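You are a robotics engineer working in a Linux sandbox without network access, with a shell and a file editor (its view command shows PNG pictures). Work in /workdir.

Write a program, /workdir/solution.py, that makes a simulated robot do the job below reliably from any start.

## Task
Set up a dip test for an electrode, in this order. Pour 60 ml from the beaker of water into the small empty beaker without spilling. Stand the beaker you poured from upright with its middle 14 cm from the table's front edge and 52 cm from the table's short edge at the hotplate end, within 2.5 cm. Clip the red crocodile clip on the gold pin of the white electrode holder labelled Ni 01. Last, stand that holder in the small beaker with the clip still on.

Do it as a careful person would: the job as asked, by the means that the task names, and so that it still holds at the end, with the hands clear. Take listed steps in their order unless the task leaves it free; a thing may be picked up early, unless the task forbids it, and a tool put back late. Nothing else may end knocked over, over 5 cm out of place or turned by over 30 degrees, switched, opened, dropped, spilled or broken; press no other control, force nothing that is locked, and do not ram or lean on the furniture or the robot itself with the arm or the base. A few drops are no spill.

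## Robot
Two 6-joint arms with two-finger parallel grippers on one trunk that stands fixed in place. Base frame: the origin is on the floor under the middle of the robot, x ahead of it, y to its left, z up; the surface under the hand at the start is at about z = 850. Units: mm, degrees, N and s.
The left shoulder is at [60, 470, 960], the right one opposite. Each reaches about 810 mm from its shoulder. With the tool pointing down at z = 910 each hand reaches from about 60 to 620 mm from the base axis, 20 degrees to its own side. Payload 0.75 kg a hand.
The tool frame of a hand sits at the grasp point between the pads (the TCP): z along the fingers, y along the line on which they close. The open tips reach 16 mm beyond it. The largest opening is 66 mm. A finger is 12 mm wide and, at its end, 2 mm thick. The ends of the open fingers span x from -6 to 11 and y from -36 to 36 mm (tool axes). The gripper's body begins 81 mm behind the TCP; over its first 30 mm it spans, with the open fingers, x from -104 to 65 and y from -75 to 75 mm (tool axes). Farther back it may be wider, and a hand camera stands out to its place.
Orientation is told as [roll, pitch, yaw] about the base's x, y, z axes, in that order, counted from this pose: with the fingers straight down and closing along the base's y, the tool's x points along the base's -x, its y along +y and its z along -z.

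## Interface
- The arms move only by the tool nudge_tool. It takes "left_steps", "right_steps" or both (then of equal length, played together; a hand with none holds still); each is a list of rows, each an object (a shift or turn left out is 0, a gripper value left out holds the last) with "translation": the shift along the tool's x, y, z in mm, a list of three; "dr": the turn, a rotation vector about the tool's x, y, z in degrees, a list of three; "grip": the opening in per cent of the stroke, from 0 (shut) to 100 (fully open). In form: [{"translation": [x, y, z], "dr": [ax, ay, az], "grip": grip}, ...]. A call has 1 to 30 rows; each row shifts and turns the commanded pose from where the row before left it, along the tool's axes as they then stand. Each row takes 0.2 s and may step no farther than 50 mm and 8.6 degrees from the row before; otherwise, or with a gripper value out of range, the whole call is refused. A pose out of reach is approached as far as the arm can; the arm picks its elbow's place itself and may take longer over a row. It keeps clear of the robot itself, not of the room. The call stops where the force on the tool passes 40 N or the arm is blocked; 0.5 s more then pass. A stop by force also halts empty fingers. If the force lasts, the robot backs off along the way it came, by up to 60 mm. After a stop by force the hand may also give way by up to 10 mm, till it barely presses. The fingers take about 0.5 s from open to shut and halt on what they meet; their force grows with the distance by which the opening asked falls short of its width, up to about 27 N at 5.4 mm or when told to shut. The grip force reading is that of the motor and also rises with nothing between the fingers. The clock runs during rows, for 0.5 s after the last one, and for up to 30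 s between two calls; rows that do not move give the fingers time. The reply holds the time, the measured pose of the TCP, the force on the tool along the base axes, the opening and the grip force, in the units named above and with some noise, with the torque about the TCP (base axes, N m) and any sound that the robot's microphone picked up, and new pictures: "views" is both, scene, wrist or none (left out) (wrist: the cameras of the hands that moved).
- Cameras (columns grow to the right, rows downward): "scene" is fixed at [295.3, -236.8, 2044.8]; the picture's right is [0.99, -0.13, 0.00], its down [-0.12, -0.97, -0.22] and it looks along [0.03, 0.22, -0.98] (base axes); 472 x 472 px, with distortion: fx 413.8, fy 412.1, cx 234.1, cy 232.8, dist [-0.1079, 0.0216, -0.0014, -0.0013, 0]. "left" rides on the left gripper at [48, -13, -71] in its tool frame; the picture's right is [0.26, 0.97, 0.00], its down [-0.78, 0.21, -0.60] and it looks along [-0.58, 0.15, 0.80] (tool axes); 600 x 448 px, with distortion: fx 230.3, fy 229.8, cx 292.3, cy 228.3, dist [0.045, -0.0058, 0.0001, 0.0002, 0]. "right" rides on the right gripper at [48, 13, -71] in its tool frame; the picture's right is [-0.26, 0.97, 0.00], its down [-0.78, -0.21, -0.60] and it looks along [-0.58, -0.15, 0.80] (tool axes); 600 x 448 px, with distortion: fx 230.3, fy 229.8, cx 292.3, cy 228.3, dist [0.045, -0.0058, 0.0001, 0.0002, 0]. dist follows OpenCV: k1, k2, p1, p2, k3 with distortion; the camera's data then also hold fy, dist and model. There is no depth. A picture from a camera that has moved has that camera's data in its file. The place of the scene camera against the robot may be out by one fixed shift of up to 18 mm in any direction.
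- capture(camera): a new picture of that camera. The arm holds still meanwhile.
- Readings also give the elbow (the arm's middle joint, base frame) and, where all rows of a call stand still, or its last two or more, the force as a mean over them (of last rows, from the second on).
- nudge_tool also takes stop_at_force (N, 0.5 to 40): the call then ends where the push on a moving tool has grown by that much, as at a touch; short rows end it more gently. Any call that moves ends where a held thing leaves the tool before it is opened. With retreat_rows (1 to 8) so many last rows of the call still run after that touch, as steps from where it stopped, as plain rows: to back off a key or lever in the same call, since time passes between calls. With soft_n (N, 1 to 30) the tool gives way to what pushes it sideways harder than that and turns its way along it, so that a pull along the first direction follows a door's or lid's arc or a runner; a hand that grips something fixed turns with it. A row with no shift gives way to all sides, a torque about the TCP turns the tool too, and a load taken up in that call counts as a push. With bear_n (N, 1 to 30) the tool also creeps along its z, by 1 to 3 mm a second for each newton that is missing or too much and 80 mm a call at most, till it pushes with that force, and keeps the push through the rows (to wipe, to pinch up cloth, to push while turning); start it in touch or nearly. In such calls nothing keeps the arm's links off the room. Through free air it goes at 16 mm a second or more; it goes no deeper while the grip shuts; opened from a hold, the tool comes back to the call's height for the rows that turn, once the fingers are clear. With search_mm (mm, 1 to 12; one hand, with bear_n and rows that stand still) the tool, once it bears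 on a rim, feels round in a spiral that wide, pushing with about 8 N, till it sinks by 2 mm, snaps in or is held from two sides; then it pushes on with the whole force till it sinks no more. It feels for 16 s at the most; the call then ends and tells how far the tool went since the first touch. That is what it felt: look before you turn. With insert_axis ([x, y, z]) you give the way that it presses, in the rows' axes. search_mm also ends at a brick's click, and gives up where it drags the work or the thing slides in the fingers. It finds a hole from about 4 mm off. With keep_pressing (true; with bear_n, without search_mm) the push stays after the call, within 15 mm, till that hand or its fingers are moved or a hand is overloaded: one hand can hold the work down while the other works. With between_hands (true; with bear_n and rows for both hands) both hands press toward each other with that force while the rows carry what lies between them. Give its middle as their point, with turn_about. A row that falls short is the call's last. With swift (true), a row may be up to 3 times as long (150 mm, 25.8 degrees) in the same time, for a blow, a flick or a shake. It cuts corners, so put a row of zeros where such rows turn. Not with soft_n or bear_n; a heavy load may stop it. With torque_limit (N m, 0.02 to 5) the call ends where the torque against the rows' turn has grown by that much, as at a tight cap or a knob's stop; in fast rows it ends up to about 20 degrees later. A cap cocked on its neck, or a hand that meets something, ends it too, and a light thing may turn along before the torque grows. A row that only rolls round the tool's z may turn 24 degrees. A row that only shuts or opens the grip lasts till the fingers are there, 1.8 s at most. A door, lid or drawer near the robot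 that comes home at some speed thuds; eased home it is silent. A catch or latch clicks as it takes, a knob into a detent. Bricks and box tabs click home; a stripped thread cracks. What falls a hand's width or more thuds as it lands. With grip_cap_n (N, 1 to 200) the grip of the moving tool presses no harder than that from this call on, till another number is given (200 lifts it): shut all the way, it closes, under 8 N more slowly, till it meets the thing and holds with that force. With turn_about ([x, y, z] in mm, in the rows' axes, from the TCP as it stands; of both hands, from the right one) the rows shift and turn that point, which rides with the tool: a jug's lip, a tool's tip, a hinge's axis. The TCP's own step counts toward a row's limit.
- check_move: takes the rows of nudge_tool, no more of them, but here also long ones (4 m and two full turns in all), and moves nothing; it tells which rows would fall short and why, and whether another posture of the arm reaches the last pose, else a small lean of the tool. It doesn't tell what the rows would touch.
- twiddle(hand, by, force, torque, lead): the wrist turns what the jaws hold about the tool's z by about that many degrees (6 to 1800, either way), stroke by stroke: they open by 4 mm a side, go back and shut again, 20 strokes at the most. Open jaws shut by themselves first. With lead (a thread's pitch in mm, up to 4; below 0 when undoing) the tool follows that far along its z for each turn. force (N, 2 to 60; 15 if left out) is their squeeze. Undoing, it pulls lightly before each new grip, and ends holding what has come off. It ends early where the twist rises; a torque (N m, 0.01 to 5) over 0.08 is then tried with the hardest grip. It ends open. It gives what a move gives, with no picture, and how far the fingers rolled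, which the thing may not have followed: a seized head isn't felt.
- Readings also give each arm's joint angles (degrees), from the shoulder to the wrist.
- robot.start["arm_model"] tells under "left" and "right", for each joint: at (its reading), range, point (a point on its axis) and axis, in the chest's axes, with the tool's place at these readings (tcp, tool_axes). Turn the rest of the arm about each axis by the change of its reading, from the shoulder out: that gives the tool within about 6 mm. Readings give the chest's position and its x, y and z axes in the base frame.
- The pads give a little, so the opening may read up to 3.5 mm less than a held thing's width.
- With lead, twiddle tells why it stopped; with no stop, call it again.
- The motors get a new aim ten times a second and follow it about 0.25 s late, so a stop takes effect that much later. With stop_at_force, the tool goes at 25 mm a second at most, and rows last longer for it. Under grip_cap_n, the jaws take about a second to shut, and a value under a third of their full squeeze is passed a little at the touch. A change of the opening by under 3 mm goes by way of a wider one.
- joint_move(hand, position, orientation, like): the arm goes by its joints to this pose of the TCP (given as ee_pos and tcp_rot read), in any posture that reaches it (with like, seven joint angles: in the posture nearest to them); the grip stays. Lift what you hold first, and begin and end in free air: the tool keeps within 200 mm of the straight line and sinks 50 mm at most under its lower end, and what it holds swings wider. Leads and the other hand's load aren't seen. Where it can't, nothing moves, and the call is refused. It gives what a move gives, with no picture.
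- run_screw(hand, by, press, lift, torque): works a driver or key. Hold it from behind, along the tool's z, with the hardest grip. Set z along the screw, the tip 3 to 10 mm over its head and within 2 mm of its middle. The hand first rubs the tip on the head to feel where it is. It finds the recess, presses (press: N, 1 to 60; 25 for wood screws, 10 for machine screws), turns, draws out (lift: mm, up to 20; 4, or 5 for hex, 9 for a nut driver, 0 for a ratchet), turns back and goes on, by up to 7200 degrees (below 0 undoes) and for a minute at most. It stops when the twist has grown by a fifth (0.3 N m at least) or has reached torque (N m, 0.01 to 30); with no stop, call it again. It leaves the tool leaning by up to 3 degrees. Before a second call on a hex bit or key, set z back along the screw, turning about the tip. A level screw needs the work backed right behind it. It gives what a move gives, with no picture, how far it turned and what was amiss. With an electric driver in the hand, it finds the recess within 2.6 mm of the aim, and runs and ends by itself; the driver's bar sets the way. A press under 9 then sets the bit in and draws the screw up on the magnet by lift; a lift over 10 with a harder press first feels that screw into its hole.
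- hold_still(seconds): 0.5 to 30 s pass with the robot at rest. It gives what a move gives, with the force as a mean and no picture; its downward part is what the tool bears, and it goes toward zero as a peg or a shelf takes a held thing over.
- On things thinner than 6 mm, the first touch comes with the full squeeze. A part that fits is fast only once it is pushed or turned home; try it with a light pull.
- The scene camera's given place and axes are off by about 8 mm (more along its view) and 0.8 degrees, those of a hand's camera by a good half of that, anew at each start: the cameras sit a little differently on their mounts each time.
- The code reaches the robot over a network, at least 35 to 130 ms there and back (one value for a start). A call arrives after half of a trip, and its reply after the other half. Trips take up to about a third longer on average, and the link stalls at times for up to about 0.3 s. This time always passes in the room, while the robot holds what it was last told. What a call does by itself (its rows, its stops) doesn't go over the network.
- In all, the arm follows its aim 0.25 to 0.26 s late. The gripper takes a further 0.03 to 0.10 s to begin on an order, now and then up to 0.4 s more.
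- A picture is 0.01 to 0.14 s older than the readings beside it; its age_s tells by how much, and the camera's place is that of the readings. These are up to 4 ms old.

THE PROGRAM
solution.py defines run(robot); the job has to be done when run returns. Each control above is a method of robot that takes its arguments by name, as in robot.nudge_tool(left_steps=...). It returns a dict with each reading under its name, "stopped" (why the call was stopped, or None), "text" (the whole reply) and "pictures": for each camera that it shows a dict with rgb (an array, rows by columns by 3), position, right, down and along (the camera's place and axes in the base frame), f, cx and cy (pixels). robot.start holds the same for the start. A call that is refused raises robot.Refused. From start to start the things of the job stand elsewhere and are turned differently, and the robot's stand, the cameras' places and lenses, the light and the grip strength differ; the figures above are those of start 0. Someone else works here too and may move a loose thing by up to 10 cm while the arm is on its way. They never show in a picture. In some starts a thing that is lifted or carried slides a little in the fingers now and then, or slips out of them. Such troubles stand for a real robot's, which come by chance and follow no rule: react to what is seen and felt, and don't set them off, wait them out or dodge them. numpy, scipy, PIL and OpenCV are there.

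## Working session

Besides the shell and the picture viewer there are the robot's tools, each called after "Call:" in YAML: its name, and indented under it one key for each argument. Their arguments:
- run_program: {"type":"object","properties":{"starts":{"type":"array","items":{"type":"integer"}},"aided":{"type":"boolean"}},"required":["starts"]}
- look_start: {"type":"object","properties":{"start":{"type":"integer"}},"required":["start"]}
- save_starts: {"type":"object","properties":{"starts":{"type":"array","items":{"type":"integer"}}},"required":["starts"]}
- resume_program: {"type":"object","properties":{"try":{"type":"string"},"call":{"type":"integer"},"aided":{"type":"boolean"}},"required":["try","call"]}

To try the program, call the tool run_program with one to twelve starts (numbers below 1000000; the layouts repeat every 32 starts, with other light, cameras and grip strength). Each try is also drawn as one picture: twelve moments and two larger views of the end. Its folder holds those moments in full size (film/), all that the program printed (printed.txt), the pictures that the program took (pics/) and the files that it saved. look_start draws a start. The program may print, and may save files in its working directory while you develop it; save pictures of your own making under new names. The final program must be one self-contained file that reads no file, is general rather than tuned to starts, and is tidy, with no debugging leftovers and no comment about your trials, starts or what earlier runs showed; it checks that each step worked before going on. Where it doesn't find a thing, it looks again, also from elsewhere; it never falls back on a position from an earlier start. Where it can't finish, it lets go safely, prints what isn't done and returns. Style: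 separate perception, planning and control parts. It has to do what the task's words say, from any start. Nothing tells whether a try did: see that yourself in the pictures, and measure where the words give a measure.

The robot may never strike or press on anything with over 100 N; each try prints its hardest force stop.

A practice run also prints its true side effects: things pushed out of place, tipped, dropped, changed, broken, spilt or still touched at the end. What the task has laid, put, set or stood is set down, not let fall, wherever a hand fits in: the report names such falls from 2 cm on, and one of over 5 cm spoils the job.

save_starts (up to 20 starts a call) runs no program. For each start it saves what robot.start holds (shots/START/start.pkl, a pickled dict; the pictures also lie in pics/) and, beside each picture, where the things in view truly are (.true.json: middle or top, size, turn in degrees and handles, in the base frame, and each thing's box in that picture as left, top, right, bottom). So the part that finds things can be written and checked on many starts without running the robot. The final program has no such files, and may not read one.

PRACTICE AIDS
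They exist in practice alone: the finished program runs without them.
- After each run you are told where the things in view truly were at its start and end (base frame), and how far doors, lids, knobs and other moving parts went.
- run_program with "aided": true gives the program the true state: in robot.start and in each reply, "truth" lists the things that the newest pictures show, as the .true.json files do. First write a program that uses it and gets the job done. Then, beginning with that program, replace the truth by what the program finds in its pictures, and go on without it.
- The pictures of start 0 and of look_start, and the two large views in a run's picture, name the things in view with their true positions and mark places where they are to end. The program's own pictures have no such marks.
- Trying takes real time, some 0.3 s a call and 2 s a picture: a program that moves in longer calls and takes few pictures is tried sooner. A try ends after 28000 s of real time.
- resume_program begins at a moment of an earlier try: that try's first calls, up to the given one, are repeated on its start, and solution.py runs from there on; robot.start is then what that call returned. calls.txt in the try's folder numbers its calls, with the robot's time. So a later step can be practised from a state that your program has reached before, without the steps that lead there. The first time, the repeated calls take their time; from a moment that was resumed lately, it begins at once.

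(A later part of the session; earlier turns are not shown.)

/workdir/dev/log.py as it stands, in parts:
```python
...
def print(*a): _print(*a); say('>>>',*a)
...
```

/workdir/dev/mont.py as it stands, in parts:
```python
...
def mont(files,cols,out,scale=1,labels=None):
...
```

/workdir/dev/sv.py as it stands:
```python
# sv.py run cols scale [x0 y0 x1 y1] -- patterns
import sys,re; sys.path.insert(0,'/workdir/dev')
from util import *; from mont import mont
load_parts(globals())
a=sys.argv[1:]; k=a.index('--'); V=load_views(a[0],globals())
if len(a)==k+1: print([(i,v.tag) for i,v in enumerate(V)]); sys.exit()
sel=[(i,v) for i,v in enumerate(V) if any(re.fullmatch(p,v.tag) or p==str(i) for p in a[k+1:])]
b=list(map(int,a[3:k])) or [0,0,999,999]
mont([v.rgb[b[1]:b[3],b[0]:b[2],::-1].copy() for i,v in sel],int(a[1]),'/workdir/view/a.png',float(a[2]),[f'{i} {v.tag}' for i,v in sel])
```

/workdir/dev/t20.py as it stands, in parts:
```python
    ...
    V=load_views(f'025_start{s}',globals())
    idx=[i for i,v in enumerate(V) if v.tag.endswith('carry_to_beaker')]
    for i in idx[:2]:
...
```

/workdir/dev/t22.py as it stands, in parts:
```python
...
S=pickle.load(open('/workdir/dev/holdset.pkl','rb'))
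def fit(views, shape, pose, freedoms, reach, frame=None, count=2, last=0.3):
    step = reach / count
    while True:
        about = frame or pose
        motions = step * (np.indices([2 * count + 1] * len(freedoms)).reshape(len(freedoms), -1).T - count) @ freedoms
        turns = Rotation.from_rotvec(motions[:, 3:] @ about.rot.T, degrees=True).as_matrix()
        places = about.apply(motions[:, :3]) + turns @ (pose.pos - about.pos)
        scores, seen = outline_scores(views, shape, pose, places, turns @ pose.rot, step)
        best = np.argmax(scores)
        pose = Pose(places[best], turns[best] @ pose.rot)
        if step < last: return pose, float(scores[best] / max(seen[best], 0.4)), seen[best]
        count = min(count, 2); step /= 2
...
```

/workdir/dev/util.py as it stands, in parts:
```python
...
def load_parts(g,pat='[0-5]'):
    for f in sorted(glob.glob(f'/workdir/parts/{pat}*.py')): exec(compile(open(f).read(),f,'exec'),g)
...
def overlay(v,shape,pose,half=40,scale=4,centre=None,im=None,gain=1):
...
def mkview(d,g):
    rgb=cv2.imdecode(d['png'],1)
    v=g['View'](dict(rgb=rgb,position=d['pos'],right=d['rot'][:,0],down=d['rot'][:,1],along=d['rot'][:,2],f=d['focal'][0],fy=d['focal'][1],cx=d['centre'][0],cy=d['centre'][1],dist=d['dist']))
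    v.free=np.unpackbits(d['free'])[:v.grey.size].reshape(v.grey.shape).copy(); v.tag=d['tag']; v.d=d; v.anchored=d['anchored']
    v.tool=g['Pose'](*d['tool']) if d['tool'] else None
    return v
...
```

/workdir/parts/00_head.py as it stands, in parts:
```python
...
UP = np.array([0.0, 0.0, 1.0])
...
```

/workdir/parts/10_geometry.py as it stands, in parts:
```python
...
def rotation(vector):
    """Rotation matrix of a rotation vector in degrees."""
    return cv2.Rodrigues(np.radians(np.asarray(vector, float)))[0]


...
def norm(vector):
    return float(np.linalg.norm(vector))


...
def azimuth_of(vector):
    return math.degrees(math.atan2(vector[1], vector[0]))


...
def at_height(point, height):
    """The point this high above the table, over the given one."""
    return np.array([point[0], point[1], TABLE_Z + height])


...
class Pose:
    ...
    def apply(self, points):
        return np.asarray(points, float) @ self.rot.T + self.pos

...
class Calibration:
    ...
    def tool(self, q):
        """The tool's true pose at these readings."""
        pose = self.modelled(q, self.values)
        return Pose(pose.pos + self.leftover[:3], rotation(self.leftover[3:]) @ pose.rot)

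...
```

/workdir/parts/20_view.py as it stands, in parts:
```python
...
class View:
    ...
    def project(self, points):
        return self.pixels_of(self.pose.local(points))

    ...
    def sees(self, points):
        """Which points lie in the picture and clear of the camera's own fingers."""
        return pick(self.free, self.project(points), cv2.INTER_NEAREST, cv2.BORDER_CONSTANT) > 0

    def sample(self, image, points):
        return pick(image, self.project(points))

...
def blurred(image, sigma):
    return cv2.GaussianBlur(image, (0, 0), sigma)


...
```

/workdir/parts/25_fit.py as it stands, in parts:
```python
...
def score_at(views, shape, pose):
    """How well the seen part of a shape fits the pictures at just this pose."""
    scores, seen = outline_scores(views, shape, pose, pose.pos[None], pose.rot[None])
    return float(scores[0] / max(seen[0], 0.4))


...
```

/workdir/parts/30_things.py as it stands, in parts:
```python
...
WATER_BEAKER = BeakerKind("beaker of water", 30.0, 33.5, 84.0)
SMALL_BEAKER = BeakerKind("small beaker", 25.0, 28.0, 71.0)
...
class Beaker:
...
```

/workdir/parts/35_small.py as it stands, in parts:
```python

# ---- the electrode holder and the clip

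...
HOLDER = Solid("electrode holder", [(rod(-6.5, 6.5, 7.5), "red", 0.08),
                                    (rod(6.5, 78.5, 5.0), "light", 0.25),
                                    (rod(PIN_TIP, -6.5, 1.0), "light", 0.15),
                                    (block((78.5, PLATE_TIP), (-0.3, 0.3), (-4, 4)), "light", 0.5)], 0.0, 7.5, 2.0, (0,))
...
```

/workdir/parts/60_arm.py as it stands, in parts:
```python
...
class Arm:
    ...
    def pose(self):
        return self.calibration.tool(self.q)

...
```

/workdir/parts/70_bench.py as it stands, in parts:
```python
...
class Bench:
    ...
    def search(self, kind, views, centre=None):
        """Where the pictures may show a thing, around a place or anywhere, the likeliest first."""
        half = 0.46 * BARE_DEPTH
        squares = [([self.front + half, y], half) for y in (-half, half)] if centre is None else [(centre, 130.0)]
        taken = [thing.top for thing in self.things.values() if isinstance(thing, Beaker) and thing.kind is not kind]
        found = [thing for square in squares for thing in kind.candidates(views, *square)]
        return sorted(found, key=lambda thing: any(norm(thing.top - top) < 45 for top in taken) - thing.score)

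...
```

```bash
cd /workdir && echo 102; awk -F'[][]' '$2>=36 && $2<=70' runs/025_start102/log.txt | cut -c1-190; for s in 96 107; do echo $s; grep -B3 "water isn't where" runs/025_start$s/log.txt | cut -c1-170; done; echo 116; awk -F'[][]' '$2>=52 && $2<=62' runs/025_start116/log.txt | cut -c1-190;  echo 109; awk -F'[][]' '$2>=140 && $2<=149' runs/025_start109/log.txt | cut -c1-190; echo 100; awk -F'[][]' '$2>=68 && $2<=75' runs/025_start100/log.txt | cut -c1-190
```

```text
102
[37]   spout -134 lead 0.078
[37]   water beaker of water v16 149.0 tilt 0
[37]   refit locate_beakers/locate/examine v16 holes 135 0.40 by [-0.6 -0.5] err [-0.  -0.2  0. ] tilt 0.0/0 az -134/-134.0
[37] located left beaker of water 0.36 err [0.6 0.3 0. ] tilt 0.0/0 az -134/-134.0 ml 149.0
[37] plan_pour 0.5s [('dir', -135, 'hold', np.float64(38.0), 60)]
[40]   refit pick_up/check_small/small_stays v17 holes 145 0.47 by [0.  1.1] err [ 0.2  0.9 -0.5] tilt 0.0/0 az -156/-154.0
[41]   refit pour/pick_up/offset_of v18 holes 33 0.24 by [ 1.9 -2.4] err [ 2.5 -2.2  0. ] tilt 0.0/0 az -134/-134.0
[43]   refit pour/pick_up/offset_of v19 holes 19 0.16 by [-0.5 -1.6] err [ 0.1 -1.4  0. ] tilt 0.0/0 az -134/-134.0
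[45]   refit pour/pick_up/offset_of v20 holes 17 0.20 by [-1.1 -1.6] err [-0.6 -1.4  0. ] tilt 0.0/0 az -134/-134.0
[53] grasped beaker of water 60.0 [32.  -1.1 18.1]
[57]   hold carry_to_pour/check_hold/measure_hold v21 holes 19 0.11 err [-0.6  0.5 -0.3] tilt 0.2/0 az -134/-134.0 
[58]   refit carry_to_pour/watched_small/small_stays v22 holes 143 0.48 by [0.1 1. ] err [ 0.3  0.7 -0.5] tilt 0.0/0 az -156/-154.0
[58] plan_pour_from_hand 0.0s [('dir', -135, 'hold', np.float64(37.0), 60)]
[60]   hold carry_to_pour/check_hold/measure_hold v23 holes 21 0.04 err [-0.1  1.9 -0.3] tilt 0.5/0 az -135/-135.0 SLID 0.20 err [ 0.8 -1.8  0.7] tilt 4.2/0 az -135/-135.0
[61]   refit carry_to_pour/watched_small/small_stays v24 holes 121 0.46 by [-0.1  1.1] err [ 0.2  0.8 -0.5] tilt 0.0/0 az -156/-154.0
[61] plan_pour_from_hand 0.0s [('dir', -120, 'hold', np.float64(36.0), 60)]
[62] >>>   !! 62 stopped in row 3 (left hand): the force on the tool passed its limit at 40 N (the readings are from after the stop); the commanded pose is now the measured one None []
[62] >>> Could not pour 60 ml into the small beaker: the left arm was stopped in row 3 (left hand): the force on the tool passed its limit at 40 N (the readings are from after the stop); the
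[63]   hold clear_hands/put_down/measure_hold v25 holes 15 0.18 err [ 1.  -3.2  0.7] tilt 1.8/0 az -132/-132.0 
[64]   refit clear_hands/put_down/small_stays v26 holes 118 0.42 by [-0.3  1.1] err [-0.1  0.8 -0.5] tilt 0.0/0 az -156/-154.0
96
[36] plan_pour 0.6s [('dir', -120, 'hold', np.float64(38.0), 45)]
[39]   refit pick_up/check_small/small_stays v17 holes 131 0.39 by [-0.3  1.1] err [-0.   0.9 -0.5] tilt 0.0/0 az 30/31.0
[40]   refit pour/pick_up/offset_of v18 holes 32 0.12 by [ 1.5 -1.1] err [ 2.  -1.1  0. ] tilt 0.0/0 az -162/-161.0
[40] >>> Could not pour 60 ml into the small beaker: the beaker of water isn't where it was.
107
[36] plan_turn 10.7s [np.float64(-119.66261368354972)]
[39]   refit pick_up/check_small/small_stays v17 holes 118 0.43 by [-0.3  1.3] err [ 0.3  0.9 -0.5] tilt 0.0/0 az 160/159.0
[40]   refit shift/pick_up/offset_of v18 holes 39 0.12 by [ 1.1 -0.5] err [ 1.3 -0.6  0. ] tilt 0.0/0 az 116/115.0
[40] >>> Could not pour 60 ml into the small beaker: the beaker of water isn't where it was.
116
[54]   hold carry_to_pour/check_hold/measure_hold v21 holes 17 0.11 err [-0.2  1.8  0.1] tilt 0.3/0 az -148/-148.0 
[55]   refit carry_to_pour/watched_small/small_stays v22 holes 183 0.46 by [-0.4  0.9] err [ 0.1  1.  -0.5] tilt 0.0/0 az 172/172.0
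[55] plan_pour_from_hand 0.0s [('dir', -135, 'hold', np.float64(39.0), 60)]
[57]   hold carry_to_pour/check_hold/measure_hold v23 holes 17 0.11 err [-0.8  1.1  0.5] tilt 0.2/0 az -135/-135.0 SLID 0.23 err [ 0.2 -2.4  0.1] tilt 4.7/0 az -135/-135.0
[58]   refit carry_to_pour/watched_small/small_stays v24 holes 151 0.49 by [-0.3  1.1] err [ 0.2  1.2 -0.5] tilt 0.0/0 az 172/172.0
[58] plan_pour_from_hand 0.0s [('dir', -135, 'hold', np.float64(40.0), 60)]
[60]   hold carry_to_pour/check_hold/measure_hold v25 holes 18 0.18 err [ 0.  -2.2 -0. ] tilt 0.9/5 az -135/-135.0 SLID 0.26 err [-0.  -1.8  1.1] tilt 6.8/5 az -135/-135.0
[61]   refit carry_to_pour/watched_small/small_stays v26 holes 151 0.48 by [-0.3  1.1] err [ 0.2  1.2 -0.5] tilt 0.0/0 az 172/172.0
[61] plan_pour_from_hand 0.1s NONE
[61] >>> Could not pour 60 ml into the small beaker: there is no free way to pour.
[62]   hold clear_hands/put_down/measure_hold v27 holes 16 0.25 err [ 0.  -1.7  1. ] tilt 7.0/5 az -135/-135.0 
109
[140]   refit pour/pick_up/offset_of v51 holes 38 0.23 by [ 4.  -1.6] err [ 3.5 -1.6  0. ] tilt 0.0/0 az -12/-15.0
[143] grasped beaker of water 59.4 [32.8  0.9 17.9]
[147]   hold carry_to_pour/check_hold/measure_hold v52 holes 34 0.00 err [-0.2 -0.6 14.8] tilt 0.1/0 az -12/-15.0 SLID 0.24 err [ 0.2 -0.5  0.9] tilt 1.7/0 az -12/-15.0
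[148]   refit carry_to_pour/watched_small/small_stays v53 holes 49 0.25 by [-0.4  3.1] err [-1.2  3.4 -0.5] tilt 0.0/0 az -14/-16.0
[148] plan_pour_from_hand 0.3s NONE
[148] >>> Could not pour 60 ml into the small beaker: there is no free way to pour.
[149]   hold clear_hands/put_down/measure_hold v54 holes 31 0.26 err [ 0.3 -0.7  0.4] tilt 1.7/0 az -12/-15.0 
100
[68]   refit tip/check_small/small_stays v28 holes 124 0.43 by [-0.1 -0.3] err [ 0.2 -0.6 -0.5] tilt 0.0/0 az 78/78.0
[68]   water small beaker v28 65.3 tilt 56
[69]   hold follow_hold/check_hold/measure_hold v29 holes 59 0.23 err [-0.4  0.2  0.8] tilt 54.0/56 az -151/-147.0 
[71]   refit stand/watched_small/small_stays v30 holes 127 0.48 by [0.1 1. ] err [ 0.3  0.7 -0.5] tilt 0.0/0 az 78/78.0
[72]   hold set_down/check_hold/measure_hold v31 holes 22 0.17 err [ 0.5 -1.5 -0.1] tilt 0.1/3 az -150/-148.0 SLID 0.25 err [-1.3 -4.6  5.2] tilt 10.2/3 az -150/-148.0
[72] >>> Could not stand the beaker at its place: there is no free way to stand the beaker.
[73]   hold clear_hands/put_down/measure_hold v32 holes 22 0.25 err [-1.  -4.6  5.4] tilt 10.2/3 az -150/-148.0 
[74]   refit clear_hands/put_down/small_stays v33 holes 124 0.49 by [0.1 1. ] err [ 0.4  0.7 -0.5] tilt 0.0/0 az 78/78.0
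```

```bash
cd /workdir && python - <<'E'
import pickle
R=pickle.load(open('runs/025_start102/rec.pkl','rb'))
for n in (57,59,61,62,63,65,66):
    k,d=R[n]; print(n,k,d['left_ee_pos'],d['left_tcp_rot'],d['left_joint angles'],d['left_wrist_force'],d['left_moment'], d['left_elbow'])
print(R[62][1]['text'][:600])
print(R[0][1]['arm_model']['left']['range'])
E
sed -n 60,64p runs/025_start102/calls.txt; python dev/sv.py 025_start102 2 1 -- 23 24 25 26
```

```text
60 120.3 s capture
61 120.6 s capture
62 122.0 s nudge_tool
63 122.1 s capture
64 122.4 s captureTraceback (most recent call last):
  File "<stdin>", line 4, in <module>
KeyError: 'left_ee_pos'
```

View /workdir/view/a.png

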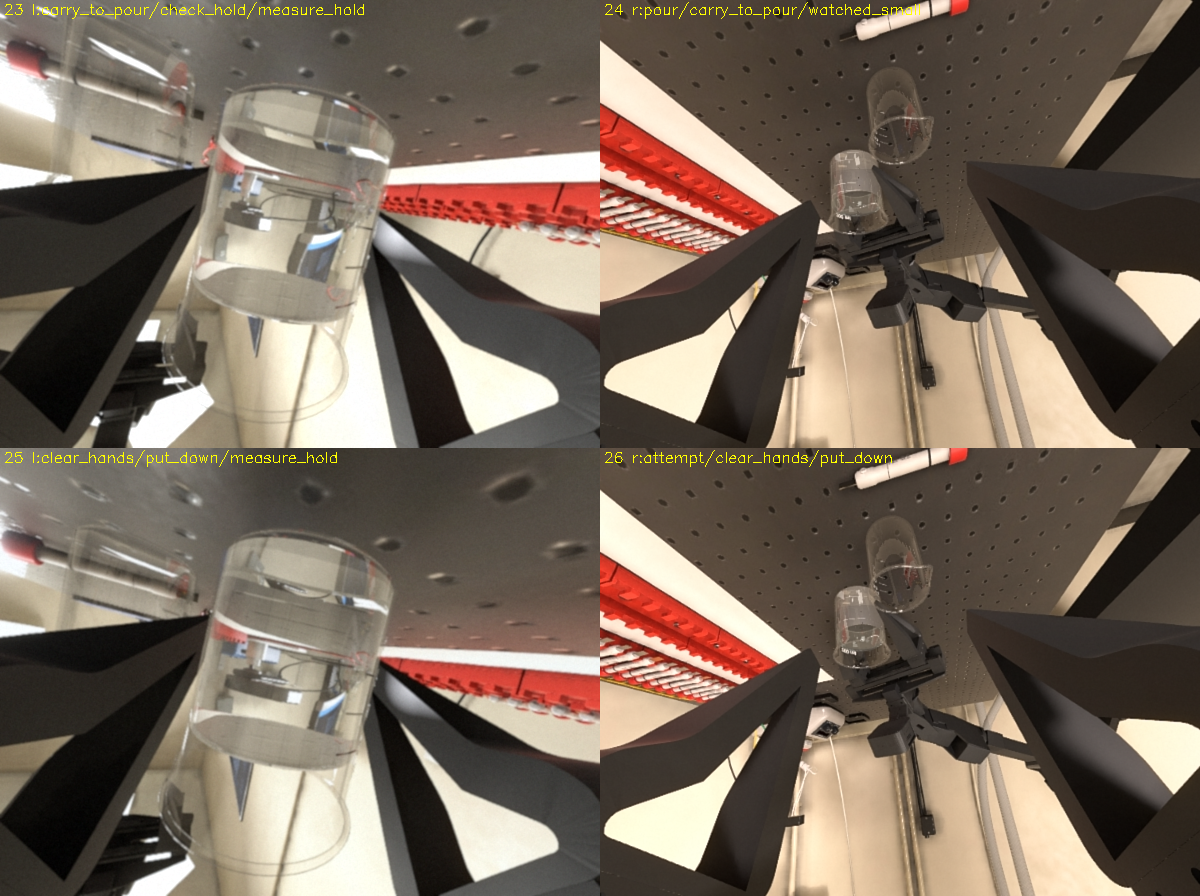

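```bash
cd /workdir && python - <<'E'
import pickle
R=pickle.load(open('runs/025_start102/rec.pkl','rb'))
for n in range(54,70):
    k,d=R[n]
    if 'left_ee_pos' in d: print(n,k,d['left_ee_pos'],d['left_tcp_rot'],d['left_joint angles'],d['left_wrist_force'],d['left_moment'])
print(R[62][1]['text'][:300])
print(R[0][1]['arm_model']['left']['range'])
# largest free-air forces over all runs
import glob,numpy as np
for f in sorted(glob.glob('runs/025*/rec.pkl')):
    R=pickle.load(open(f,'rb'))
    L=[(round(float(np.linalg.norm(d[s+'_wrist_force']))),n,s[0],d[s+'_joint angles'][5],d[s+'_joint angles'][3]) for n,(k,d) in enumerate(R) if 'left_ee_pos' in d for s in ('left','right')]
    print(f[9:18],sorted(L)[::-1][:4])
E
```

```text
54 nudge_tool [558.9, 130.7, 903.3] [-10.8, -61.7, -62.4] [20.5, 37.9, 0.0, 85.2, 81.4, 46.5, -104.7] [5.3, -2.3, -12.0] [0.16, -0.15, 0.41]
55 nudge_tool [559.1, 129.4, 912.8] [-10.4, -62.1, -62.6] [20.6, 36.9, 0.0, 85.1, 81.1, 46.5, -103.9] [2.1, -0.6, -12.0] [0.0, -0.03, 0.18]
56 nudge_tool [560.5, 129.9, 917.9] [-9.2, -62.8, -63.8] [20.5, 36.6, 0.0, 85.0, 81.5, 46.6, -104.6] [2.3, -3.1, -11.2] [0.28, -0.2, 0.31]
59 nudge_tool [595.0, -8.9, 920.7] [-9.9, -61.6, -65.5] [31.9, 58.3, 0.0, 41.7, 60.4, 45.7, -70.6] [-26.3, 15.3, 0.1] [-0.06, -0.19, 0.37]
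62 nudge_tool [589.3, -5.9, 898.1] [-11.5, -59.0, -61.1] [32.7, 56.7, 0.0, 47.8, 60.3, 41.4, -70.2] [-24.2, 13.8, 0.4] [-0.13, -0.2, 0.36]
65 nudge_tool [589.8, -7.4, 903.0] [-9.9, -58.2, -62.7] [32.9, 56.9, 0.0, 46.0, 57.2, 42.2, -67.5] [-19.6, 12.6, -1.3] [-0.07, 0.07, 0.0]
66 nudge_tool [591.1, -8.4, 906.2] [-9.8, -58.4, -62.6] [32.9, 56.9, 0.0, 45.5, 57.0, 42.2, -67.1] [-16.0, 9.6, -0.5] [-0.15, -0.18, 0.34]
67 nudge_tool [591.1, -8.5, 906.4] [-9.8, -58.5, -62.6] [32.9, 56.9, 0.0, 45.4, 57.0, 42.2, -67.1] [-14.4, 9.0, -0.3] [-0.12, -0.16, 0.31]
68 nudge_tool [577.9, 42.7, 921.9] [-8.6, -60.4, -63.4] [29.1, 45.4, 0.0, 65.8, 69.4, 40.5, -84.2] [22.3, -12.0, -6.3] [0.02, 0.16, -0.4]
69 nudge_tool [561.3, 96.3, 962.9] [-7.8, -61.2, -63.9] [24.7, 34.2, 0.0, 78.6, 71.9, 43.5, -89.6] [19.5, -9.6, -4.6] [0.17, -0.21, 0.37]
t: 122.0
left_ee_pos: [589.3, -5.9, 898.1]
left_tcp_rot: [-11.5, -59.0, -61.1]
left_wrist_force: [-24.2, 13.8, 0.4]
left_moment: [-0.13, -0.2, 0.36]
left_grip_width: 59.8
left_grasp_force: 32.5
left_joint angles: [32.7, 56.7, 0.0, 47.8, 60.3, 41.4, -70.2]
left_elbow: [299.0, 317.0, 1075.1]
right_ee_
[[-175.0, 175.0], [-104.0, 70.0], [0.0, 0.0], [2.0, 178.0], [-175.0, 175.0], [-105.0, 126.0], [-175.0, 175.0]]
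start100/ [(30, 234, 'r', 88.2, 37.3), (28, 240, 'r', 82.3, 55.6), (28, 226, 'r', 71.4, 52.2), (28, 19, 'r', 96.3, 41.9)]
start102/ [(34, 118, 'l', 36.7, 53.9), (34, 102, 'l', 43.3, 47.2), (33, 121, 'l', 57.1, 36.5), (30, 157, 'r', 86.2, 46.9)]
start106/ [(32, 10, 'l', 97.1, 41.3), (31, 148, 'r', 93.4, 46.3), (31, 19, 'r', 96.8, 40.6), (28, 245, 'l', 100.1, 57.6)]
start107/ [(34, 19, 'r', 96.4, 40.8), (30, 74, 'l', -76.6, 57.8), (29, 175, 'r', 83.9, 61.1), (29, 50, 'l', 83.8, 49.4)]
start109/ [(33, 19, 'r', 96.2, 41.4), (32, 413, 'r', 100.5, 43.4), (31, 395, 'r', 99.4, 44.9), (31, 377, 'r', 100.9, 42.7)]
start112/ [(33, 10, 'l', 96.9, 41.4), (32, 29, 'l', 78.3, 46.8), (32, 19, 'r', 96.4, 41.0), (31, 240, 'r', 80.3, 47.8)]
start115/ [(32, 10, 'l', 97.1, 41.3), (30, 250, 'l', 106.5, 48.6), (29, 134, 'l', 110.6, 49.2), (29, 19, 'r', 96.1, 42.0)]
start116/ [(38, 169, 'l', 57.9, 110.2), (36, 167, 'l', 57.7, 110.0), (35, 168, 'l', 58.1, 110.1), (34, 166, 'l', 58.2, 109.9)]
start119/ [(28, 112, 'r', 84.0, 60.6), (28, 55, 'l', 86.6, 62.4), (28, 17, 'r', 97.6, 51.4), (26, 106, 'r', 98.2, 62.8)]
start127/ [(40, 281, 'l', -66.7, 124.9), (39, 286, 'l', -65.3, 124.2), (36, 285, 'l', -65.3, 124.2), (32, 128, 'l', 103.6, 33.3)]
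start96/r [(38, 82, 'l', 59.3, 97.9), (36, 81, 'l', 59.2, 98.0), (35, 74, 'l', 59.2, 97.7), (31, 80, 'l', 59.2, 97.8)]
start97/r [(31, 344, 'r', 103.6, 28.2), (31, 304, 'r', 103.5, 28.1), (29, 364, 'r', 104.3, 26.7), (29, 362, 'r', 102.0, 42.0)]
```

```bash
cd /workdir && cat > dev/t24.py <<'E'
import sys,re; sys.path.insert(0,'/workdir/dev')
from util import *; from mont import mont
load_parts(globals())
ims=[];labs=[]
def prof(views,beaker):
    kind, heights = beaker.kind, np.arange(7.0, beaker.kind.height - 6, 0.25)
    ring = kind.ring(kind.bore - 0.6, 0.0, 72); slopes=[]
    for view in views:
        far_side = ring[ring[:, 0] < -4] @ rotation(azimuth_of(view.pose.pos - beaker.foot) * UP).T
        wall = beaker.foot + far_side + heights[:, None, None] * UP
        slope = 4 * ndimage.gaussian_filter1d(view.sample(blurred(view.channels["red"], 0.7), wall), 3, axis=0, order=1)
        slopes.append((np.clip(slope, -0.05, 0.05) * view.sees(wall)).mean(1))
    return heights,np.array(slopes)
for s in (96,97,100,102,106,107,109,112,115,116,119,127):
    run=f'025_start{s}'; D=pickle.load(open(f'/workdir/runs/{run}/views.pkl','rb')); log=open(f'/workdir/runs/{run}/log.txt').read()
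    SH=np.array(re.search(r'SH \[([^\]]*)\]',log).group(1).split(),float)
    for m in re.finditer(r'water small beaker v(\d+) ([\d.]+)',log):
        i=int(m.group(1)); vs=[mkview(D[j],globals()) for j in (i-1,i)]
        b=Beaker(SMALL_BEAKER,at_height(np.array(D[i]['truth']['small beaker']['centre'])+SH,0))
        h,p=prof(vs,b); S=p.mean(0); k=S.argmax(); second=S[abs(h-h[k])>5].max()
        print(s,i,D[i]['tag'][0],m.group(2),'peak %.4f at %.0f second %.4f'%(S[k],h[k],second),p[:,k].round(4)*1000)
        if float(m.group(2))>74:
            for v in vs:
                c=v.project(b.foot+40*UP).round().astype(int); ims.append(v.rgb[max(c[1]-75,0):c[1]+75,c[0]-75:c[0]+75,::-1].copy()); labs.append(f'{s} {i}')
mont(ims,4,'/workdir/view/a.png',2.0,labs)
E
python dev/t24.py
```

```text
96 13 l 0.0 peak 0.0012 at 13 second 0.0005 [2.2 0.3]
96 21 l 0.0 peak 0.0015 at 16 second 0.0014 [2.6 0.5]
96 36 l 0.0 peak 0.0014 at 17 second 0.0011 [2.6 0.2]
96 51 r 59.7 peak 0.0108 at 38 second 0.0015 [10.2 11.4]
97 13 l 0.0 peak 0.0014 at 17 second 0.0007 [2.3 0.5]
97 26 l 0.0 peak 0.0014 at 19 second 0.0008 [2.5 0.3]
97 41 r 70.0 peak 0.0118 at 44 second 0.0011 [11.8 11.8]
100 13 l 0.0 peak 0.0017 at 60 second 0.0013 [2.1 1.4]
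100 28 r 65.3 peak 0.0103 at 40 second 0.0015 [11.6  8.9]
100 39 l 64.8 peak 0.0124 at 41 second 0.0045 [ 8.4 16.4]
100 55 l 64.9 peak 0.0123 at 41 second 0.0047 [ 8.1 16.4]
102 13 l 0.0 peak 0.0021 at 42 second 0.0007 [4.  0.2]
102 29 l 0.0 peak 0.0021 at 40 second 0.0010 [3.8 0.3]
102 46 r 65.3 peak 0.0140 at 41 second 0.0026 [13.5 14.5]
106 13 l 0.0 peak 0.0013 at 20 second 0.0007 [2.4 0.2]
106 25 l 0.0 peak 0.0012 at 23 second 0.0007 [2.4 0. ]
106 42 r 59.6 peak 0.0156 at 38 second 0.0008 [16.4 14.8]
107 13 l 0.0 peak 0.0016 at 21 second 0.0010 [2.3 1. ]
107 21 l 0.0 peak 0.0012 at 25 second 0.0011 [ 2.8 -0.5]
107 33 l 0.0 peak 0.0010 at 20 second 0.0010 [1.6 0.4]
107 50 r 55.7 peak 0.0124 at 36 second 0.0013 [11.2 13.6]
107 53 r 61.2 peak 0.0132 at 39 second 0.0013 [12.9 13.6]
109 16 l 0.0 peak 0.0009 at 20 second 0.0008 [ 2.3 -0.5]
109 28 l 0.0 peak 0.0023 at 30 second 0.0005 [4.2 0.3]
109 41 l 0.0 peak 0.0020 at 30 second 0.0007 [ 4.3 -0.3]
109 58 l 0.0 peak 0.0021 at 31 second 0.0010 [3.6 0.6]
109 75 r 49.1 peak 0.0089 at 32 second 0.0027 [8.9 8.8]
109 78 r 64.0 peak 0.0090 at 40 second 0.0021 [9.3 8.6]
112 13 l 94.3 peak 0.0062 at 57 second 0.0013 [10.2  2.3]
112 28 r 50.0 peak 0.0143 at 32 second 0.0028 [13.6 15.1]
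112 31 r 64.3 peak 0.0151 at 40 second 0.0011 [15.8 14.5]
115 13 l 0.0 peak 0.0013 at 14 second 0.0010 [ 2.7 -0.1]
115 30 r 51.6 peak 0.0121 at 34 second 0.0032 [10.7 13.5]
115 33 r 63.5 peak 0.0194 at 40 second 0.0021 [19.1 19.7]
115 44 l 61.4 peak 0.0103 at 39 second 0.0011 [ 7.3 13.3]
116 13 l 0.0 peak 0.0015 at 32 second 0.0013 [1.7 1.2]
116 31 l 81.2 peak 0.0027 at 49 second 0.0023 [5.5 0. ]
116 46 r 58.1 peak 0.0096 at 37 second 0.0016 [ 8.3 10.9]
116 57 l 55.9 peak 0.0116 at 36 second 0.0027 [12.4 10.9]
119 13 l 0.0 peak 0.0012 at 17 second 0.0009 [ 2.4 -0.1]
119 28 r 55.6 peak 0.0131 at 36 second 0.0031 [11.2 14.9]
119 31 r 63.5 peak 0.0094 at 40 second 0.0029 [11.7  7.1]
127 13 l 75.7 peak 0.0037 at 46 second 0.0028 [ 7.5 -0.1]
127 26 l 78.5 peak 0.0040 at 48 second 0.0023 [7.8 0.1]
127 44 r 43.4 peak 0.0159 at 29 second 0.0021 [15.4 16.4]
127 47 r 67.2 peak 0.0131 at 42 second 0.0026 [12.8 13.3]
127 61 l 66.2 peak 0.0132 at 41 second 0.0013 [11.1 15.3]
127 77 l 66.7 peak 0.0124 at 42 second 0.0013 [10.4 14.3]
127 93 l 66.6 peak 0.0130 at 41 second 0.0012 [10.3 15.8]
```

View /workdir/view/a.png

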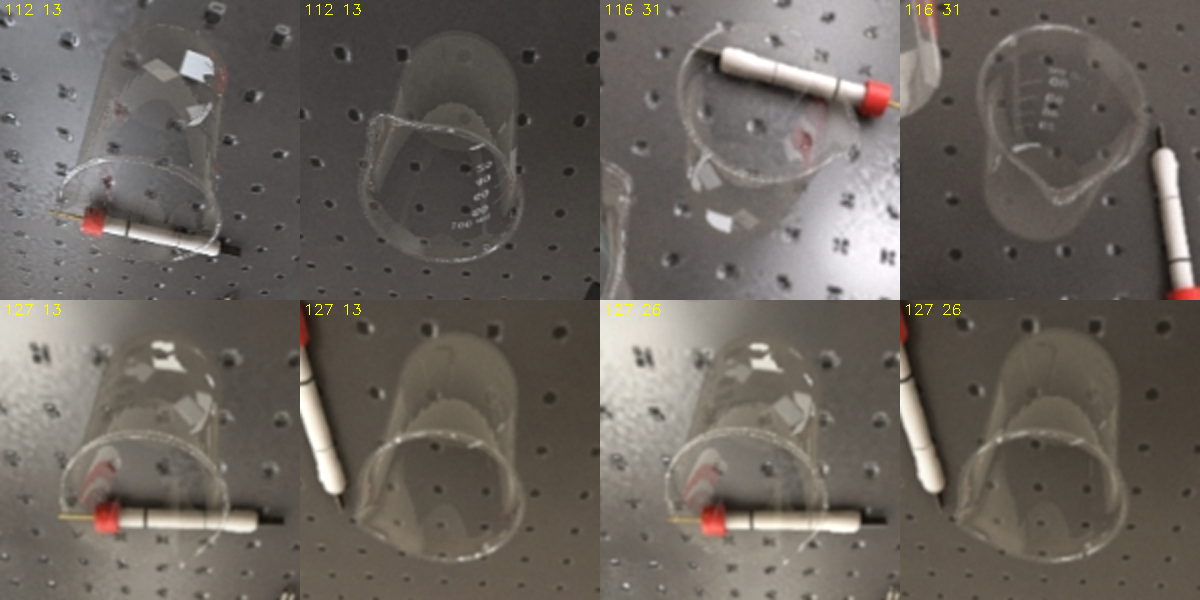

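```bash
cd /workdir && cat > dev/t24.py <<'E'
import sys,re; sys.path.insert(0,'/workdir/dev')
from util import *; from mont import mont
load_parts(globals())
def prof(views,beaker,how):
    kind, heights = beaker.kind, np.arange(7.0, beaker.kind.height - 6, 0.25)
    ring = kind.ring(kind.bore - 0.6, 0.0, 72); slopes=[]
    for view in views:
        far_side = ring[ring[:, 0] < -4] @ rotation(azimuth_of(view.pose.pos - beaker.foot) * UP).T
        wall = beaker.foot + far_side + heights[:, None, None] * UP
        slope = 4 * ndimage.gaussian_filter1d(view.sample(blurred(view.channels["red"], 0.7), wall), 3, axis=0, order=1)
        slope=slope*view.sees(wall)
        if how=='mean': slopes.append(np.clip(slope,-.05,.05).mean(1))
        elif how=='trim': slopes.append(np.sort(slope,axis=1)[:,6:-9].mean(1))
        else: slopes.append(np.median(slope,1))
    slope=np.mean(slopes,0)
    top = np.maximum(slope - 0.7 * slope.max(), 0) * (abs(heights - heights[np.argmax(slope)]) < 4)
    return '%5.1f %4.1f %4.1f'%(float(top @ heights / (top.sum()+1e-9) - kind.FLOOR) * kind.ml_per_mm,1000*slope.max(),1000*slope[abs(heights-heights[slope.argmax()])>5].max())
for s in (96,97,100,102,106,107,109,112,115,116,119,127):
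    run=f'025_start{s}'; D=pickle.load(open(f'/workdir/runs/{run}/views.pkl','rb')); log=open(f'/workdir/runs/{run}/log.txt').read()
    SH=np.array(re.search(r'SH \[([^\]]*)\]',log).group(1).split(),float)
    for m in re.finditer(r'water (small beaker|beaker of water) v(\d+) ([\d.]+)',log):
        i=int(m.group(2)); vs=[mkview(D[j],globals()) for j in (i-1,i)]
        k=SMALL_BEAKER if 'small' in m.group(1) else WATER_BEAKER
        b=Beaker(k,at_height(np.array(D[i]['truth']['small beaker' if k is SMALL_BEAKER else 'rinse beaker']['centre'])+SH,0))
        print(m.group(1)[0],'%3d %3d'%(s,i),D[i]['tag'][0],m.group(3).rjust(5),'|',' | '.join(prof(vs,b,h) for h in ('mean','trim','median')))
E
python dev/t24.py > /tmp/o.txt; grep ^s /tmp/o.txt | sort -k5 -n | awk '$5>0 || $17>1.0'; grep ^b /tmp/o.txt | sort -k5 -n | awk 'NR%3==0'
```

```text
s 100  13 l   0.0 | 101.3  1.7  1.3 |  58.2  0.8  0.7 |  58.2  1.3  1.2
s 102  13 l   0.0 |  65.6  2.1  0.7 |  65.3  1.3  0.7 |  64.7  1.8  1.4
s 102  29 l   0.0 |  64.6  2.1  1.0 |  65.7  1.2  0.7 |  66.5  1.5  1.4
s 106  25 l   0.0 |  33.5  1.2  0.7 | 107.0  0.5  0.5 |  78.8  1.2  1.1
s 115  13 l   0.0 |  15.1  1.3  1.0 | 105.5  0.9  0.8 | 102.2  1.4  1.1
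s 116  13 l   0.0 |  49.6  1.5  1.3 |  52.2  1.1  0.9 |  91.8  1.4  1.3
s 127  44 r  43.4 |  43.2 15.9  2.1 |  44.1 12.3  1.1 |  44.1 13.9  1.7
s 109  75 r  49.1 |  49.3  8.9  2.7 |  49.1  8.4  1.2 |  49.0  8.7  1.4
s 112  28 r  50.0 |  49.9 14.3  2.8 |  50.0 13.1  1.9 |  49.8 14.6  2.5
s 115  30 r  51.6 |  52.2 12.1  3.2 |  52.2 11.3  0.6 |  51.9 14.0  1.3
s 119  28 r  55.6 |  55.8 13.1  3.1 |  55.6 12.0  2.8 |  55.3 14.5  3.2
s 107  50 r  55.7 |  55.7 12.4  1.3 |  55.6 11.5  0.9 |  55.4 13.6  1.7
s 116  57 l  55.9 |  56.3 11.6  2.7 |  56.5 10.9  1.9 |  56.6 11.4  2.9
s 116  46 r  58.1 |  58.3  9.6  1.6 |  57.8  7.9  1.4 |  57.6  9.4  1.8
s 106  42 r  59.6 |  60.5 15.6  0.8 |  60.9 13.9  0.6 |  60.7 15.3  1.2
s  96  51 r  59.7 |  60.1 10.8  1.5 |  60.6  9.5  1.0 |  60.4 11.1  1.5
s 107  53 r  61.2 |  61.4 13.2  1.3 |  61.0 12.9  1.2 |  60.6 14.5  1.8
s 115  44 l  61.4 |  61.9 10.3  1.1 |  61.5  9.6  1.0 |  61.5 10.1  1.4
s 115  33 r  63.5 |  63.6 19.4  2.1 |  63.7 15.6  1.4 |  63.7 17.6  2.2
s 119  31 r  63.5 |  63.3  9.4  2.9 |  62.9  7.7  2.1 |  62.8  9.7  2.7
s 109  78 r  64.0 |  64.4  9.0  2.1 |  64.4  9.2  2.1 |  64.3  9.8  2.8
s 112  31 r  64.3 |  64.1 15.1  1.1 |  64.0 14.0  0.5 |  63.7 16.6  2.0
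s 100  39 l  64.8 |  65.3 12.4  4.5 |  65.2 11.9  1.4 |  65.3 12.8  2.3
s 100  55 l  64.9 |  65.3 12.3  4.7 |  65.3 11.8  1.3 |  65.4 12.3  1.5
s 100  28 r  65.3 |  64.7 10.3  1.5 |  64.3  9.6  1.1 |  63.7 10.8  2.8
s 102  46 r  65.3 |  66.1 14.0  2.6 |  66.0 13.8  1.6 |  66.0 14.9  2.1
s 127  61 l  66.2 |  66.2 13.2  1.3 |  66.2 12.1  1.0 |  66.2 13.0  1.9
s 127  93 l  66.6 |  66.4 13.0  1.2 |  66.4 12.3  0.9 |  66.3 13.1  1.4
s 127  77 l  66.7 |  66.4 12.4  1.3 |  66.4 12.0  1.1 |  66.4 12.9  1.9
s 127  47 r  67.2 |  67.1 13.1  2.6 |  67.1 11.7  1.5 |  67.1 12.4  1.9
s  97  41 r  70.0 |  70.2 11.8  1.1 |  69.7 10.8  1.0 |  69.2 12.5  1.4
s 127  13 l  75.7 |  75.3  3.7  2.8 |  70.8  2.4  2.3 |  95.2  3.2  3.0
s 127  26 l  78.5 |  78.3  4.0  2.3 |  75.1  2.2  1.0 |  75.5  2.9  2.2
s 116  31 l  81.2 |  80.6  2.7  2.3 |  80.3  2.4  0.8 |  79.6  3.4  1.5
s 112  13 l  94.3 |  94.6  6.2  1.3 |  93.7  3.5  1.0 |  93.5  4.6  1.7
b 127  74 l  79.7 |  78.9  9.5  1.6 |  78.7  9.5  0.8 |  78.8  9.7  1.4
b 127  96 l  80.1 |  79.7 10.0  2.1 |  79.3  9.6  1.3 |  79.3 10.0  1.7
b 100  36 l  84.9 |  87.5 10.1  2.2 |  87.0 10.1  1.0 |  87.2 10.6  1.2
b 112  78 l  85.0 |  85.2  9.4  1.4 |  85.3  8.9  1.6 |  85.3  9.9  1.7
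b 100  42 l  85.6 |  87.0 10.6  2.0 |  86.6 10.4  0.6 |  86.4 10.9  0.9
b 115  85 l  85.8 |  86.8  7.7  1.0 |  87.5  8.3  1.0 |  87.7  8.8  1.7
b 119  67 l  86.0 |  86.0 12.7  1.7 |  85.9 12.7  0.8 |  85.8 13.3  2.0
b 107  60 l  86.8 |  87.7 11.9  1.7 |  87.2 11.8  0.7 |  87.1 12.1  0.8
b 106  49 l  88.5 |  91.0 10.3  1.2 |  90.6 10.1  0.4 |  90.6 11.1  1.2
b 116  54 l  92.8 |  95.0 11.0  1.8 |  95.0 10.8  1.0 |  94.8 12.0  1.4
b 106  28 l 147.3 | 146.7 14.3  1.5 | 147.1 13.3  1.1 | 147.1 13.7  1.8
b 119  16 l 148.2 | 148.7 14.2  1.2 | 148.8 13.7  0.9 | 148.8 15.2  1.7
b  96  24 l 148.5 | 148.6 12.8  2.8 | 148.8 12.2  1.9 | 148.9 12.6  2.3
b 107  16 l 148.8 | 149.3 14.0  0.6 | 149.2 13.7  0.4 | 149.2 14.7  1.1
b 102  16 l 149.0 | 149.4 11.4  3.5 | 149.5 11.3  2.9 | 149.6 12.6  3.6
b  97  29 l 149.4 | 150.1 12.0  2.2 | 150.4 12.0  1.2 | 150.2 13.0  1.3
b 109  61 l 149.6 | 149.5 13.1  0.8 | 149.8 12.6  0.3 | 149.6 13.1  0.8
b 127  16 l 149.7 | 149.2 14.1  1.6 | 149.2 14.0  0.8 | 149.1 14.7  0.9
```

```bash
cd /workdir && cat > dev/t25.py <<'E'
import sys,re; sys.path.insert(0,'/workdir/dev')
from util import *; from mont import mont
load_parts(globals())
F4=np.array([[1,0,0,0,0,0],[0,.4,0,0,0,0],[0,0,1,0,0,0],[0,0,0,0,1.0,0]])
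F5=np.array([[1,0,0,0,0,0],[0,.5,0,0,0,0],[0,0,1,0,0,0],[0,0,0,0,1.0,0],[0,0,0,0,0,.5]])
exec(open('dev/t22.py').read().split('def fit(')[1].split('F4=')[0].join(['def fit(','']))
ims=[];labs=[]
for s in (96,97,102,106,107,109,112,115,116,119):
    run=f'025_start{s}'; D=pickle.load(open(f'/workdir/runs/{run}/views.pkl','rb')); log=open(f'/workdir/runs/{run}/log.txt').read()
    SH=np.array(re.search(r'SH \[([^\]]*)\]',log).group(1).split(),float)
    i=[i for i,d in enumerate(D) if d['tag'].endswith('carry_to_beaker')][0]
    v,w=mkview(D[i],globals()),mkview(D[i+1],globals()); tool=v.tool; p=tool@Pose(*D[i]['held']); t=D[i+1]['truth']['electrode holder']
    def rep(p): return '%4.1f %4.1f'%(norm(p.apply([32.5,0,0])-t['centre']-SH),math.degrees(math.acos(abs(p.rot[2,0])))-t['tilt'])
    out='%3d h%d %s %.2f %.2f'%(s,D[i]['holes'],rep(p),score_at([v],HOLDER,p),score_at([w],HOLDER,p))
    for vs,F,r,c in (([v],F4,3,3),([w],F4,3,3),([v,w],np.eye(6)[:3],3,3),([v,w],F4,8,3),([v,w],F5,8,3)):
        q,sc,seen=fit(vs,HOLDER,p,F,r,tool,c); out+=' | %s %.2f (%.1f)'%(rep(q),sc,seen)
    print(out)
    if s in (97,116,112):
        ims+=[overlay(x,HOLDER,p,half=h,scale=200/h,centre=p.apply([k,0,0])) for x,h,k in ((v,100,20),(w,70,35))]
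mont(ims,2,'/workdir/view/a.png',1.0)
E
python dev/t25.py
```

```text
 96 h34  1.7  0.7 0.20 0.17 |  2.9  1.9 0.32 (0.7) |  3.8 -3.0 0.22 (1.0) |  4.2  0.7 0.24 (0.9) |  3.8  0.2 0.25 (0.9) |  3.5  3.0 0.23 (0.9)
 97 h39  1.7  0.8 0.21 0.07 |  7.0  2.3 0.28 (0.7) |  5.8 -0.4 0.18 (1.0) |  6.1  0.8 0.20 (0.9) |  8.8  2.2 0.21 (0.9) |  8.1  2.1 0.21 (0.9)
102 h26  1.5  1.1 0.27 0.15 |  5.6  0.4 0.30 (0.7) |  3.6 -1.6 0.18 (0.7) |  2.2  1.1 0.22 (0.7) |  3.4  1.6 0.22 (0.7) |  3.2  2.2 0.22 (0.7)
106 h49  2.3  0.2 0.17 0.12 |  4.7  2.9 0.24 (0.7) |  5.6 -1.6 0.20 (1.0) |  2.7  0.2 0.20 (0.8) |  4.3 -1.7 0.21 (0.8) |  4.1 -1.7 0.21 (0.8)
107 h43  0.4 -0.2 0.24 0.14 |  3.3 -0.5 0.26 (0.8) |  2.6 -3.5 0.22 (1.0) |  3.1 -0.2 0.22 (0.9) |  3.4 -1.0 0.22 (0.9) |  2.2  0.8 0.22 (0.9)
109 h33  0.7  0.2 0.16 0.11 |  3.5  0.2 0.19 (0.8) |  2.4  0.2 0.20 (1.0) |  3.9  0.2 0.18 (0.9) |  3.8  0.2 0.18 (0.9) |  4.5 -0.6 0.18 (0.9)
112 h51  0.9  1.6 0.21 0.12 |  2.3 -0.1 0.24 (0.8) |  3.9 -2.6 0.22 (1.0) |  5.0  1.6 0.20 (0.9) |  5.4 -2.4 0.21 (0.9) |  5.4 -2.6 0.21 (0.9)
115 h42  0.4 -0.0 0.23 0.14 |  6.2  2.2 0.29 (0.7) |  3.7 -2.3 0.20 (1.0) |  3.5 -0.0 0.22 (0.8) |  4.6 -0.7 0.23 (0.8) |  4.6 -0.7 0.23 (0.8)
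116 h34  2.1 -0.4 0.22 0.05 |  3.4 -0.9 0.30 (0.8) |  3.2 -1.9 0.16 (0.7) |  2.6 -0.4 0.18 (0.8) |  1.4  1.8 0.19 (0.8) |  1.7  1.1 0.20 (0.7)
119 h53  1.2  0.0 0.18 0.15 |  5.5  1.5 0.23 (0.7) |  4.7 -1.5 0.22 (1.0) |  3.6  0.0 0.21 (0.8) |  3.7 -2.1 0.22 (0.8) |  4.0 -1.8 0.22 (0.8)
```

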